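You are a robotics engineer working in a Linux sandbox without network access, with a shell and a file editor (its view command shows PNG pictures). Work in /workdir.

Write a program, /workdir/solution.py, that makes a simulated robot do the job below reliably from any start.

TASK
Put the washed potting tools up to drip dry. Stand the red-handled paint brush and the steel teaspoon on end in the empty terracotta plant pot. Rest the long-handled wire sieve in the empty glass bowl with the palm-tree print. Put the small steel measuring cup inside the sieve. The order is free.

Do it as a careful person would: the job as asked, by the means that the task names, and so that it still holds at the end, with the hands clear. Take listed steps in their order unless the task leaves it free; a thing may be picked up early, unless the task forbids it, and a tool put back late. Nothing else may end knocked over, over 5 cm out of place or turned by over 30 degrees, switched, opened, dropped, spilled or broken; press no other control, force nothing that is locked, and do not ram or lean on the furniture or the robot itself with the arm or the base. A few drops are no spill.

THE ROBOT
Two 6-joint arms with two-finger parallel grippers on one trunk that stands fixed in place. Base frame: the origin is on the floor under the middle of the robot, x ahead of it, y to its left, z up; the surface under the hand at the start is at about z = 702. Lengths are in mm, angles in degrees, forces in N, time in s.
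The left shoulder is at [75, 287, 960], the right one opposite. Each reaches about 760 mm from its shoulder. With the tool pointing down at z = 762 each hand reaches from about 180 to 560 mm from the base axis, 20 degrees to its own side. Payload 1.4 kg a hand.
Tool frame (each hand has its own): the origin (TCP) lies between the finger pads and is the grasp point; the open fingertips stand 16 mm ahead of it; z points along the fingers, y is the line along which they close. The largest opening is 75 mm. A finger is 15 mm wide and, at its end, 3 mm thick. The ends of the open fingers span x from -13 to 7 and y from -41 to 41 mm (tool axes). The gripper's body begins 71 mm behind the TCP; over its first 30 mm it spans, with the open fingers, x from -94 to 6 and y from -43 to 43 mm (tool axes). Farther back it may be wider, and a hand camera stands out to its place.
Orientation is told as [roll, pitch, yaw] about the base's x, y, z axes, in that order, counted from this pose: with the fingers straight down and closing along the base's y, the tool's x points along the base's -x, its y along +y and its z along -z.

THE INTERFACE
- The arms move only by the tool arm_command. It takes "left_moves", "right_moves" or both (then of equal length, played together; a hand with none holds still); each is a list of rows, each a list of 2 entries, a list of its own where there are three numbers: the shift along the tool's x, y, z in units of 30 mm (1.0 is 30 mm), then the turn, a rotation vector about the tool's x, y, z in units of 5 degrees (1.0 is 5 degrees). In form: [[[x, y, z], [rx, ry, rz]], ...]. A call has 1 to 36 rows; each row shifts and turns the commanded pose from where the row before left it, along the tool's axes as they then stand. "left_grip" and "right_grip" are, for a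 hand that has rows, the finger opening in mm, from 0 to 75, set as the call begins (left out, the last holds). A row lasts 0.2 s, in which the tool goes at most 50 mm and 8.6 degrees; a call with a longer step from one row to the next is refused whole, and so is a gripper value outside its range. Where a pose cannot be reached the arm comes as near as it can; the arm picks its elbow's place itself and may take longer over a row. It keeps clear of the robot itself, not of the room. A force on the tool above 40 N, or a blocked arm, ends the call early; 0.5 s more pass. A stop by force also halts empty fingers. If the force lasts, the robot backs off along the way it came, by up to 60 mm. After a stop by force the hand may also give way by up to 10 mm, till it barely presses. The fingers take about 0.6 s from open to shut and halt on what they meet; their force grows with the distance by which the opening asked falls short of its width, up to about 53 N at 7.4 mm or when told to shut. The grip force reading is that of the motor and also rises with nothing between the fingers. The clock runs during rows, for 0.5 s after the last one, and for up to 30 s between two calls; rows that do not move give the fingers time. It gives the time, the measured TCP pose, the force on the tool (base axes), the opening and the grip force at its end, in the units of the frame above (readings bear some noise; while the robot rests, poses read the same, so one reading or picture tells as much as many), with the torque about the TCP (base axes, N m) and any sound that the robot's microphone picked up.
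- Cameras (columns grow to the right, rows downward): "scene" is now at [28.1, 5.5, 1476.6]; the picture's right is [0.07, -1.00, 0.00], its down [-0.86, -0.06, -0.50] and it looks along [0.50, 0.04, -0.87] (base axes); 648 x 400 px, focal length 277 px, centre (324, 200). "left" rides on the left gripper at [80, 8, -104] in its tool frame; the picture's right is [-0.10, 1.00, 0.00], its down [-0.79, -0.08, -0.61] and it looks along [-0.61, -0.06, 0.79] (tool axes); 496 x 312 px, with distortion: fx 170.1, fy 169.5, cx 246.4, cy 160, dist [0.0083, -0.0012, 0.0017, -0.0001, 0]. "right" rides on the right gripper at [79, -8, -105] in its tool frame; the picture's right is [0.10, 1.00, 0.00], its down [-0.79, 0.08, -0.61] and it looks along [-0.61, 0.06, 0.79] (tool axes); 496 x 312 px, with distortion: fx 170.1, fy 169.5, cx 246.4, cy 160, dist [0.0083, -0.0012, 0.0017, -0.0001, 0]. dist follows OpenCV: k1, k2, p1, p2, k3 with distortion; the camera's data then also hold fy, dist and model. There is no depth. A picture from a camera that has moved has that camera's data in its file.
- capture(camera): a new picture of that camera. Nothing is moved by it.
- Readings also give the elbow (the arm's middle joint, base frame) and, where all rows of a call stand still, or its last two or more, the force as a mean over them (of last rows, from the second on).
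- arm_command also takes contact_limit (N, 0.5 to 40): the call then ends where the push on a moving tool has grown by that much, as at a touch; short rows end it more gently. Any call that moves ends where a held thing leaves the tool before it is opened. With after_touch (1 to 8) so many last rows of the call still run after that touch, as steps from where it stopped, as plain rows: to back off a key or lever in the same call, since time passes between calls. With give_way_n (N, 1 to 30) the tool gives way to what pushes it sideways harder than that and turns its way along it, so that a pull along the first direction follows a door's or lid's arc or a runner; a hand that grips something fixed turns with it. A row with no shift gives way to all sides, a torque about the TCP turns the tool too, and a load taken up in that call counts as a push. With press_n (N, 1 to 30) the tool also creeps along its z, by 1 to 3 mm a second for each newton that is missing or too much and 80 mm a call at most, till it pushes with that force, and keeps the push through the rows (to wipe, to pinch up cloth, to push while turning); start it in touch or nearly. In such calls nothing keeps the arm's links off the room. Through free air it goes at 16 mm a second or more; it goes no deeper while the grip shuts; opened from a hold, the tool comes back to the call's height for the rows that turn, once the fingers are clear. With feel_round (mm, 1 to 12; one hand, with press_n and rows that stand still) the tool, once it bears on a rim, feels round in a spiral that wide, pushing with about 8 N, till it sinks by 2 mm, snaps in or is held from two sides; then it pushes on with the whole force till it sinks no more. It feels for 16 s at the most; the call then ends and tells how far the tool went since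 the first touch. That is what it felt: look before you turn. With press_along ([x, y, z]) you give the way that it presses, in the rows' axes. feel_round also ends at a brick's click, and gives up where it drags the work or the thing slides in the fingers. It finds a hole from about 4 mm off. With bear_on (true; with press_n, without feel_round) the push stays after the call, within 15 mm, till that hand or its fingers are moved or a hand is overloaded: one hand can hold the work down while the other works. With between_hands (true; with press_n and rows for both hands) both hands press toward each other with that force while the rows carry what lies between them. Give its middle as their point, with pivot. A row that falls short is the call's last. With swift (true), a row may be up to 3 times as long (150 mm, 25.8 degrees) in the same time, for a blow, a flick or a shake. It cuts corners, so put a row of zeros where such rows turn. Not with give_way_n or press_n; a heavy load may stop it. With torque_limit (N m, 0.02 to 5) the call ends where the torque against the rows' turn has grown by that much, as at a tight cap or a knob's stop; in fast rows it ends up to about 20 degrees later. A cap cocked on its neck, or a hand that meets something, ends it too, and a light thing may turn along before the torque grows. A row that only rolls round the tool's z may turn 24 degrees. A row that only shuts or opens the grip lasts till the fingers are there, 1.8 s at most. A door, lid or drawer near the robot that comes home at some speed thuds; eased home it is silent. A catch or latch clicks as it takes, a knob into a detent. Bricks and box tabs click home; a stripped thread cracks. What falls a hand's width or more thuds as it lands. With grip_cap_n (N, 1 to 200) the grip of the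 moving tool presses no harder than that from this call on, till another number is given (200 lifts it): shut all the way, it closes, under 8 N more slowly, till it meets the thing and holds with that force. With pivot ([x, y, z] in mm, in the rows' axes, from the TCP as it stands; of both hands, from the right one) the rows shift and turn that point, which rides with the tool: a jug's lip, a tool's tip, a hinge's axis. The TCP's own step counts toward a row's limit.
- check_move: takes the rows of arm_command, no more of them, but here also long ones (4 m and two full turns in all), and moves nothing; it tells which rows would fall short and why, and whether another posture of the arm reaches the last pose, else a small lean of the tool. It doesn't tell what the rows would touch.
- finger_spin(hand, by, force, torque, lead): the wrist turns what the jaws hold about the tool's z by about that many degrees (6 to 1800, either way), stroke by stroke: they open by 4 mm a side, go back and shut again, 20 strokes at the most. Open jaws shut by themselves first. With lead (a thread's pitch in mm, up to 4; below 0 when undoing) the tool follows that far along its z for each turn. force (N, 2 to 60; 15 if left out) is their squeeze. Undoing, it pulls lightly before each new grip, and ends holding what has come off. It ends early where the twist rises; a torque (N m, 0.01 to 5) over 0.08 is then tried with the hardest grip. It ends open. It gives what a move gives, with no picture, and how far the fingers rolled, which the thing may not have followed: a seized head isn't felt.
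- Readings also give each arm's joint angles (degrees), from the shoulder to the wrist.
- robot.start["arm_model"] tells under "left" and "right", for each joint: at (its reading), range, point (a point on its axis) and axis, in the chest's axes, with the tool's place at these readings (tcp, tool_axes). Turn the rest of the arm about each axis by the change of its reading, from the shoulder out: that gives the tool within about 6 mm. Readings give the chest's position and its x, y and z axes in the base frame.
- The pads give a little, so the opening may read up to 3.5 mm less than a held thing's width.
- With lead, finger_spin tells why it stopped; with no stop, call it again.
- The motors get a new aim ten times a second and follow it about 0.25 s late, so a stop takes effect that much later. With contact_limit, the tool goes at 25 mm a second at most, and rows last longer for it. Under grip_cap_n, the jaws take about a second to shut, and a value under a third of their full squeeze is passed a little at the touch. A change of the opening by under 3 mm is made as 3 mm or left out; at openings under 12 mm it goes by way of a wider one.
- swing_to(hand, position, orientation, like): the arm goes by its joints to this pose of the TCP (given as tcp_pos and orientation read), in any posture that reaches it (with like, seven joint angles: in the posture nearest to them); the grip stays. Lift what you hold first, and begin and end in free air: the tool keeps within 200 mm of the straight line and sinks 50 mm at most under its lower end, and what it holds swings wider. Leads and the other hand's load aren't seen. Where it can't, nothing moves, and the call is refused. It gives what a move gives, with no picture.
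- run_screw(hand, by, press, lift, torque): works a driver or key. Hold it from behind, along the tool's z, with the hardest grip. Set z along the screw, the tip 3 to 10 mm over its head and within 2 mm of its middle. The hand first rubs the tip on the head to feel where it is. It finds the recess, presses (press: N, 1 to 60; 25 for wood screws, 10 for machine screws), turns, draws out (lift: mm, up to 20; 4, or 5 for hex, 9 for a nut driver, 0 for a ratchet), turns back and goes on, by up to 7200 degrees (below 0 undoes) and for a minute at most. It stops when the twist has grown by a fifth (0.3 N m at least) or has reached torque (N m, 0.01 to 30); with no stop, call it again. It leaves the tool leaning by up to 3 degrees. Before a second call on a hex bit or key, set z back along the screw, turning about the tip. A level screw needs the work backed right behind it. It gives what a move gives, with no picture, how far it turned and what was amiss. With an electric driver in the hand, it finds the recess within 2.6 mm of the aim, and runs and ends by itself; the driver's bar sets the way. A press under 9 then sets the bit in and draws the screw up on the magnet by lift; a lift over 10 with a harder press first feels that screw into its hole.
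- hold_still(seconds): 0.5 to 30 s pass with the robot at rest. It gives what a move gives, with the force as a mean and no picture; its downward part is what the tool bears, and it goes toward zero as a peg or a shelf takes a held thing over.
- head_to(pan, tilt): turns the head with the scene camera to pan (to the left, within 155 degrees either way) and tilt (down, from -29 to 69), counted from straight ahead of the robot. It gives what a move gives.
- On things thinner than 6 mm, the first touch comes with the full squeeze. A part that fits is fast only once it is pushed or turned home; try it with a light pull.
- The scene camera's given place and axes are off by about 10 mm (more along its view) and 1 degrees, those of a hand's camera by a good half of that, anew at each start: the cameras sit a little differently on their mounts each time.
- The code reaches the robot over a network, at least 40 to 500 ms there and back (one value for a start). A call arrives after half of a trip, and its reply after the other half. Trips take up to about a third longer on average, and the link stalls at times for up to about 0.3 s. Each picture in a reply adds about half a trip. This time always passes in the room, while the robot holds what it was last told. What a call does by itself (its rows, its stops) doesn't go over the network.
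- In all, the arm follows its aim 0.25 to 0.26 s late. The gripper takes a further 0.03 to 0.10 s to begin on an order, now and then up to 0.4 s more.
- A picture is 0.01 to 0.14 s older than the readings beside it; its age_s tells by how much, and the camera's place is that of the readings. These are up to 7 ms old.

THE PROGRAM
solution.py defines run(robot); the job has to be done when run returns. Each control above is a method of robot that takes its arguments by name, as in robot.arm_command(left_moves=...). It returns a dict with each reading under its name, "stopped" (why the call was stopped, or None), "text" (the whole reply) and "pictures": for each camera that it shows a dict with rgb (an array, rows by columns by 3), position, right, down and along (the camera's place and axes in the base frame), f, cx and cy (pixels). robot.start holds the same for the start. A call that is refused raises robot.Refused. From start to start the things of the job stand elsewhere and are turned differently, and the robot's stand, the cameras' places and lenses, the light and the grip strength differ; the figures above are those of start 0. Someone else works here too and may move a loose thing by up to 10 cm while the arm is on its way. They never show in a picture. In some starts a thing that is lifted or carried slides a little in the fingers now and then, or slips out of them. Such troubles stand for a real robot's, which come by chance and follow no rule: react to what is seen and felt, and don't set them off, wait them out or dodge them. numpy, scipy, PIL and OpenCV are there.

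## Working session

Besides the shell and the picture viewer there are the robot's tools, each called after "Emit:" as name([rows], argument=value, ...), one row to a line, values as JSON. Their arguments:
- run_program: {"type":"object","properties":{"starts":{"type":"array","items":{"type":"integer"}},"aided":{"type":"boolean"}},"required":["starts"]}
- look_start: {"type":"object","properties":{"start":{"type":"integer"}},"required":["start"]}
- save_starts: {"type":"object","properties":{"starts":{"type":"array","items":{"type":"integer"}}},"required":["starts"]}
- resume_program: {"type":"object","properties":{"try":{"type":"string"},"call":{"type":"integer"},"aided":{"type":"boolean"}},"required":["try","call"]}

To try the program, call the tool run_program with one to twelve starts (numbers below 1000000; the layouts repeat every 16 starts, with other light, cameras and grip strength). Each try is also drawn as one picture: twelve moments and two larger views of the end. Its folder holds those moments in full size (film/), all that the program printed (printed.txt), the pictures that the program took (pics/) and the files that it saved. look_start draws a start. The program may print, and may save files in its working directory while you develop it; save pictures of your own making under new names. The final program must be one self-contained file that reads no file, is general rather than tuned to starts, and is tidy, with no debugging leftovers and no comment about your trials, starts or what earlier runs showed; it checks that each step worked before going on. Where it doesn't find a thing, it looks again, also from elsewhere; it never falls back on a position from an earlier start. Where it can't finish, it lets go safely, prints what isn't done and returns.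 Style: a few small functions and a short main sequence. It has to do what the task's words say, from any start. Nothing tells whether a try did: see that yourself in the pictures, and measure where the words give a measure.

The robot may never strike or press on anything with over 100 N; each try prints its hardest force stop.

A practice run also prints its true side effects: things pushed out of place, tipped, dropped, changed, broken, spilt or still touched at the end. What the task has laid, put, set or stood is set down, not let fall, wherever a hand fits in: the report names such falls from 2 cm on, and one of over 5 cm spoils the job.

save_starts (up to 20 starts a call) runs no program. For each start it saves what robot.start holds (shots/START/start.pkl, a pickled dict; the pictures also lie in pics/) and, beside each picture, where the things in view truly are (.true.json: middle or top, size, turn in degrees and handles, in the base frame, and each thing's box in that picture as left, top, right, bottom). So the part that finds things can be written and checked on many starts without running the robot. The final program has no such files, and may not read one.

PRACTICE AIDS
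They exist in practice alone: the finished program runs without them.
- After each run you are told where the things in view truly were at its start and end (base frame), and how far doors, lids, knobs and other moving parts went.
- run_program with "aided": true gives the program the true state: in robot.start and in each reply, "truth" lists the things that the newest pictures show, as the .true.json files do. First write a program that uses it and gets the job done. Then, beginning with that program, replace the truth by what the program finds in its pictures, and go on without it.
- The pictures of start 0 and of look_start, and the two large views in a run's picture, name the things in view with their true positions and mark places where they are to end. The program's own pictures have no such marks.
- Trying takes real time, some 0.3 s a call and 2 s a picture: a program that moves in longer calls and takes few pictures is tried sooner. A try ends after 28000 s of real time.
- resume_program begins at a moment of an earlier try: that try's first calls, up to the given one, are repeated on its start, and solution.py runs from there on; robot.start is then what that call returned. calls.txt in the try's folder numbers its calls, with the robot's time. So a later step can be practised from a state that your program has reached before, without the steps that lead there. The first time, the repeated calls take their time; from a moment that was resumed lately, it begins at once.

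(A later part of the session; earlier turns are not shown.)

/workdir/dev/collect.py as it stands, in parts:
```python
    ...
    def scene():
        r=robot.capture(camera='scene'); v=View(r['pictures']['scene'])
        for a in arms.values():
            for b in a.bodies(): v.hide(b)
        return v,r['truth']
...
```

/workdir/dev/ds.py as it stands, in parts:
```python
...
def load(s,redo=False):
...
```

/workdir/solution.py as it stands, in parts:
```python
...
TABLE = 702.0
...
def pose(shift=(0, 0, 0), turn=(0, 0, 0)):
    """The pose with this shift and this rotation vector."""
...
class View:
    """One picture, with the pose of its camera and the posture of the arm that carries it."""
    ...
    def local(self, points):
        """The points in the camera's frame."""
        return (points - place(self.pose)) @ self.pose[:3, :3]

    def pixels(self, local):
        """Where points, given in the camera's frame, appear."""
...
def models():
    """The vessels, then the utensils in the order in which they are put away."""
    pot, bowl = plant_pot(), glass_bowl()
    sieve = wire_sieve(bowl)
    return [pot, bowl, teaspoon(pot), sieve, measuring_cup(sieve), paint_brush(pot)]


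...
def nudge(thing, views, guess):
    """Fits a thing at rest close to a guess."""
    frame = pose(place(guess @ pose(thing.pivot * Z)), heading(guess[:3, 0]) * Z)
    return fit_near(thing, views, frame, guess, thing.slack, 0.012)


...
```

View /workdir/dev/potview.png

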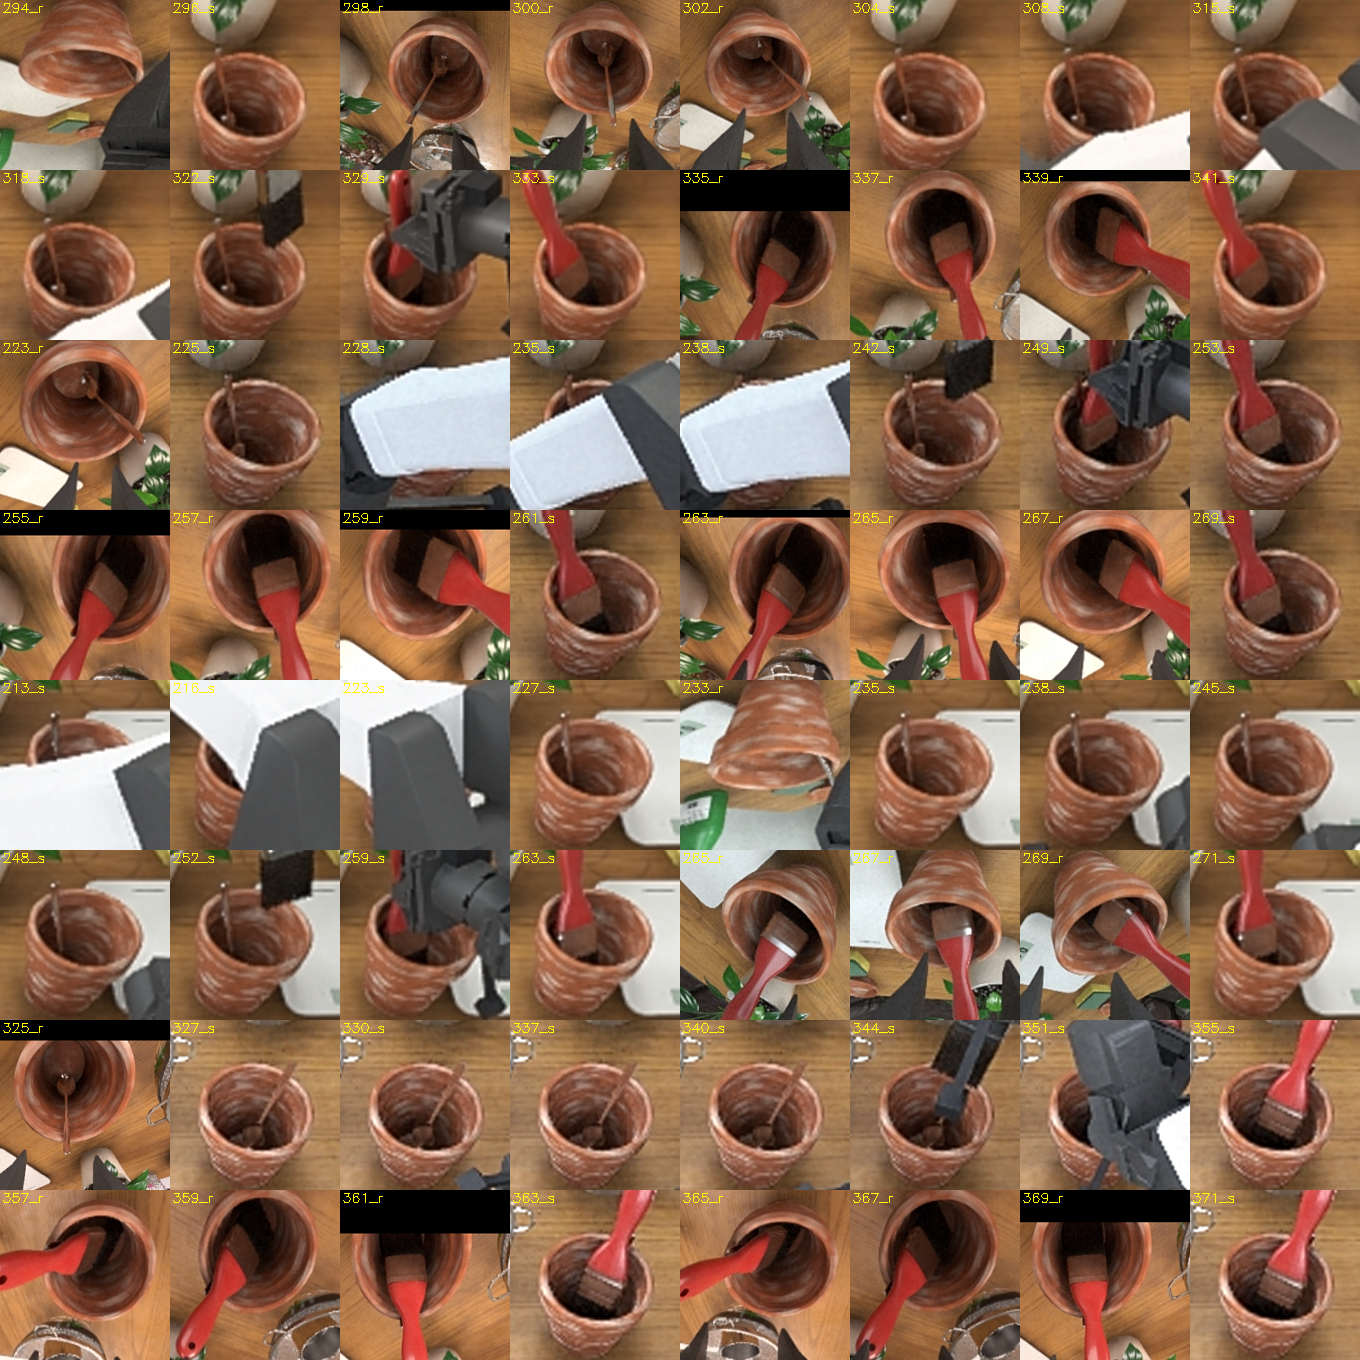

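View /workdir/dev/m036.png

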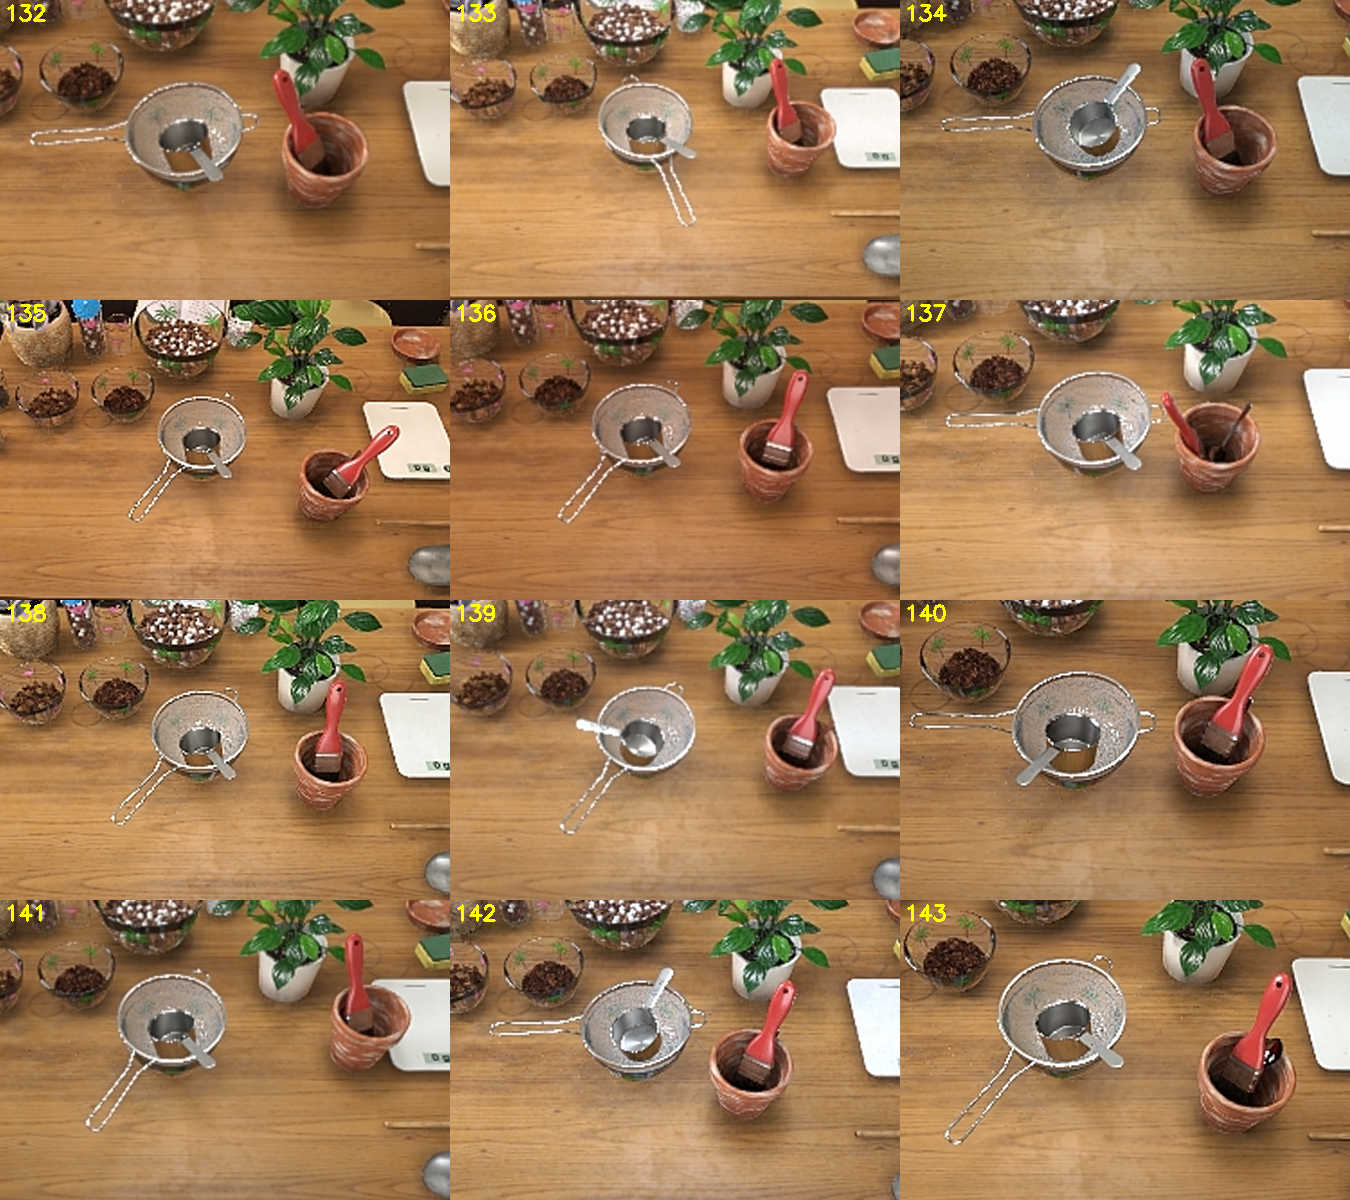

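```bash
cd /workdir && tail -1 runs/036_start141/calls.txt; python - <<'E'
import cv2,glob,json,numpy as np,sys,os
sys.path.insert(0,'dev')
from ds import *
M=models(); rows=[]
for run,th,a,b in (('036_start141',M[0],(582,-267),(621,-328)),('033_start127',M[1],(520,0),(493,-57))):
    fs=sorted(glob.glob('runs/%s/pics/*scene.png'%run))[1:]; sc=[]; V=[]
    for f in fs:
        p=json.load(open(f[:-3]+'json')); im=cv2.imread(f); v=View({**p,'rgb':im[...,::-1].copy()}); V.append((f,im,v))
        sc.append([nudge(th,[v],pose((*c,TABLE)))[1] for c in (a,b)])
    sc=np.array(sc); i=int(np.flatnonzero(sc[:,1]>sc[:,0]+.06)[0]); print(run,i,[(os.path.basename(f)[:3],*s.round(2)) for f,s in zip(fs,sc)][max(i-3,0):i+2])
    row=[]
    for f,im,v in V[i-2:i+1]:
        u,w=(float(x[0]) for x in v.pixels(v.local(np.array([[a[0]-40.,a[1]/2,760]])))); k=1.3
        o=cv2.warpAffine(im,np.array([[k,0,225-k*u],[0,k,150-k*w]]),(450,300),flags=cv2.INTER_CUBIC); cv2.putText(o,run[-3:]+' '+os.path.basename(f)[:3],(4,20),0,.7,(0,255,255),2); row.append(o)
    rows.append(np.hstack(row))
cv2.imwrite('dev/mshift.png',np.vstack(rows))
E
cp solution.py dev/final_v3.py; cp runs/034_start125/solution.py solution.py
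```

```text
251 541.0 s capture
036_start141 9 [('069', np.float64(0.22), np.float64(0.0)), ('075', np.float64(0.23), np.float64(0.0)), ('085', np.float64(0.22), np.float64(0.0)), ('089', np.float64(0.0), np.float64(0.06)), ('096', np.float64(-0.0), np.float64(0.02))]
033_start127 3 [('041', np.float64(0.4), np.float64(0.01)), ('042', np.float64(0.4), np.float64(0.01)), ('047', np.float64(0.12), np.float64(0.06)), ('055', np.float64(0.04), np.float64(0.14)), ('058', np.float64(0.03), np.float64(0.2))]
```

View /workdir/dev/mshift.png

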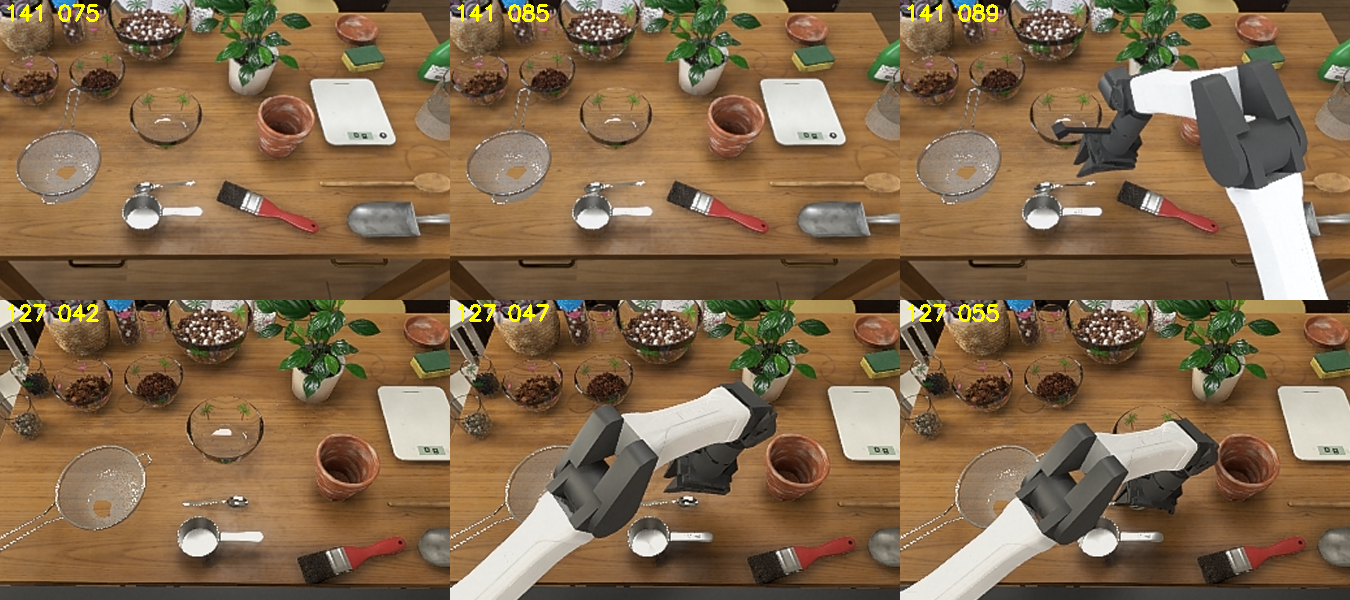

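Emit:
resume_program(try="036_start141", call=250, aided=true)

```text
start 141: the program ran to its end; ended at 577 s after 12 calls; force stops 0; side effects: none; picture: runs/037_start141/film.png
truly, at the start (base frame, mm): paint brush middle [406.0, -220.0, 710.0], turned 65.0 degrees; clay plant pot middle [582.0, -267.0, 759.0], turned 10.0 degrees; teaspoon middle [480.0, 38.0, 709.0], turned -102.0 degrees; sieve middle [550.0, 230.0, 748.0], turned 0.0 degrees; medium palm-print bowl middle [620.0, 0.0, 742.0], turned -90.0 degrees; measuring cup middle [380.0, 8.0, 728.0], turned -90.0 degrees
truly, at the end (base frame, mm): paint brush middle [651.0, -312.0, 809.0], turned -154.0 degrees; clay plant pot middle [621.0, -328.0, 759.0], turned 10.0 degrees; teaspoon middle [647.0, -315.0, 774.0], turned -154.0 degrees; sieve middle [566.0, 32.0, 776.0], turned 150.0 degrees; medium palm-print bowl middle [620.0, 0.0, 742.0], turned -90.0 degrees; measuring cup middle [578.0, -25.0, 774.0], turned -149.0 degrees; wooden spoon middle [470.0, -500.0, 710.0], turned -90.0 degrees; kitchen scale tare button middle [599.0, -530.0, 721.0], slid to -0.0 (shut 0.0, open 2.0); flour scoop middle [370.0, -500.0, 723.0], turned -90.0 degrees; kitchen scale middle [685.0, -475.0, 711.0], turned -90.0 degrees; right table drawer middle [505.0, -438.0, 597.0], slid to 0.0 (shut 0.0, open 300.0); potted climbing plant middle [840.0, -220.0, 815.0], turned -90.0 degrees; measuring jug middle [650.0, -700.0, 774.0], turned -70.0 degrees; small nursery pot middle [380.0, -730.0, 744.0], turned -90.0 degrees
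truly, parts that move: left table drawer slides from 0 (shut) to 300 (open) mm: 0 at the start, 0 to 0 on the way, 0 at the end; right table drawer slides from 0 (shut) to 300 (open) mm: 0 at the start, 0 to 0 on the way, 0 at the end; kitchen scale tare button slides from 0 (shut) to 2 (open) mm: -0 at the start, -0 to -0 on the way, -0 at the end
['stopped', 'text', 'time_s', 'left_tcp_pos', 'left_orientation', 'left_wrist_force', 'left_ft_torque', 'left_gripper_width', 'left_grasp_force', 'left_joint angles', 'left_elbow', 'right_tcp_pos', 'right_orientation', 'right_wrist_force', 'right_ft_torque', 'right_gripper_width', 'right_grasp_force', 'right_joint angles', 'right_elbow', "right joints allow a turn about the tool's z of", 'chest position', 'chest axes', 'head pan, tilt', 'truth', 'pictures', 'arm_model']
paint brush [651.0, -312.0, 809.0] 61 [707.0, 911.0]
teaspoon [647.0, -315.0, 774.0] 69 [706.0, 842.0]
paint brush [651.0, -312.0, 809.0] 61 [707.0, 911.0]
teaspoon [647.0, -315.0, 774.0] 69 [706.0, 842.0]
paint brush [651.0, -312.0, 809.0] 61 [707.0, 911.0]
teaspoon [647.0, -315.0, 774.0] 69 [706.0, 842.0]
paint brush [651.0, -312.0, 809.0] 61 [707.0, 911.0]
teaspoon [647.0, -315.0, 774.0] 69 [706.0, 842.0]
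```

```bash
cd /workdir && cp dev/final_v3.py solution.py && cmp solution.py runs/036_start143/solution.py && echo restored && python - <<'E'
import cv2,glob,json,numpy as np,sys,os
sys.path.insert(0,'dev')
from ds import *
rows=[]
for run,a,lo,hi in (('036_start141',(582,-267),89,125),('033_start127',(520,0),55,150)):
    fs=[f for f in sorted(glob.glob('runs/%s/pics/*scene.png'%run)) if lo<=int(os.path.basename(f)[:3])<=hi]
    fs=fs[:6] if '141' in run else fs[-18:]
    fs+=fs[-1:]*(-len(fs)%6); ims=[]
    for f in fs:
        p=json.load(open(f[:-3]+'json')); im=cv2.imread(f); v=View({**p,'rgb':im[...,::-1].copy()})
        u,w=(float(x[0]) for x in v.pixels(v.local(np.array([[a[0],a[1],760.]])))); k=1.3
        o=cv2.warpAffine(im,np.array([[k,0,112-k*u],[0,k,100-k*w]]),(225,200),flags=cv2.INTER_CUBIC); cv2.drawMarker(o,(112,100),(255,255,0),0,10)
        cv2.putText(o,run[-3:]+' '+os.path.basename(f)[:3],(4,16),0,.55,(0,255,255),2); ims.append(o)
    rows+=[np.hstack(ims[i:i+6]) for i in range(0,len(ims),6)]
cv2.imwrite('dev/mshift.png',np.vstack(rows))
E
```

```text
restored
```

View /workdir/dev/mshift.png

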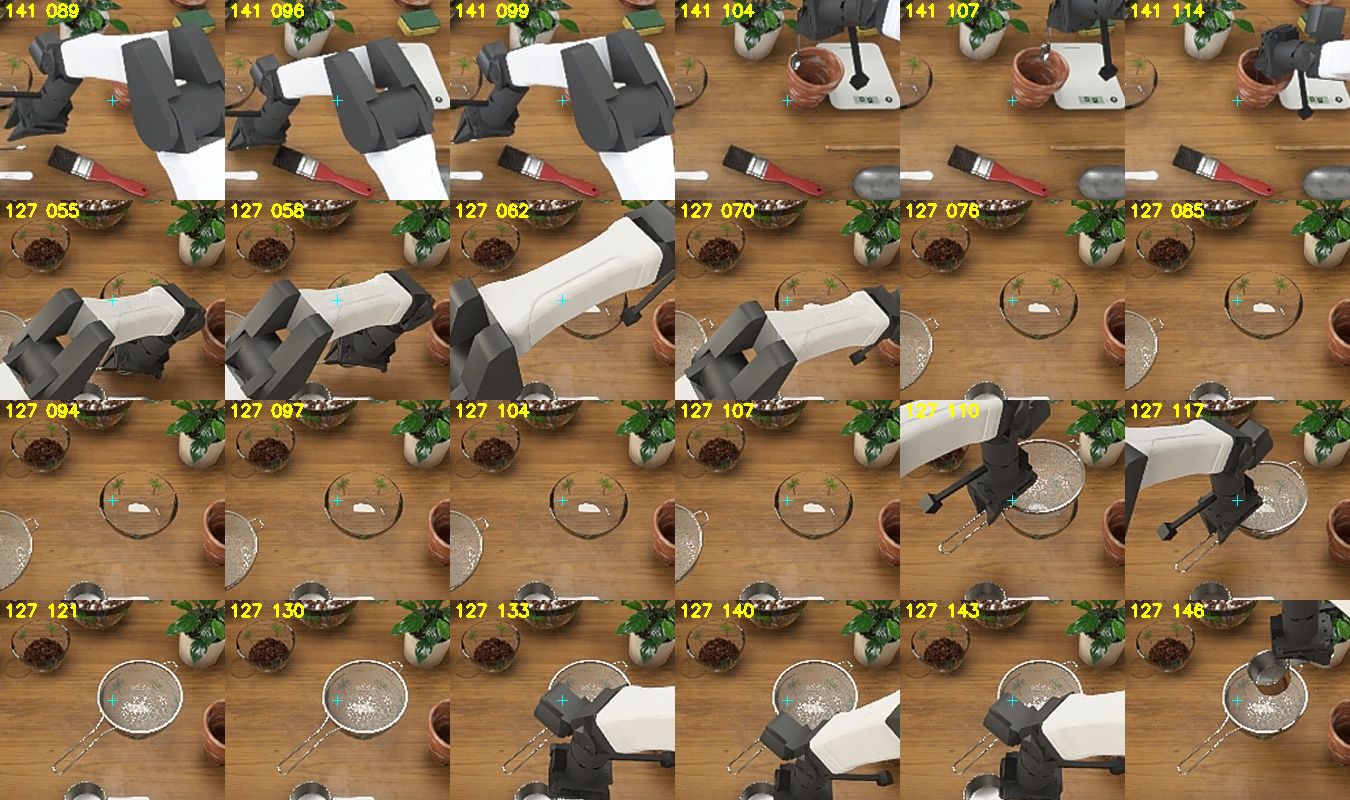

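```bash
cd /workdir && cmp solution.py runs/033_start120/solution.py && cmp solution.py runs/036_start132/solution.py && python -m py_compile solution.py && echo "final = the file of both batches"; grep -c "" solution.py; cat runs/03[36]_*/printed.txt | sed -E 's/stopped in row.*: the held/the held/; s/;.*//' | sort | uniq -c; grep -l "left the tool" runs/03[36]_*/printed.txt | wc -l
```

```text
final = the file of both batches
1254
      1 A step failed: the fingers did not take the sieve properly
      2 A step failed: the fingers did not take the teaspoon properly
      8 A step failed: the held thing left the tool
      2 A step failed: things are not where they were
5
```

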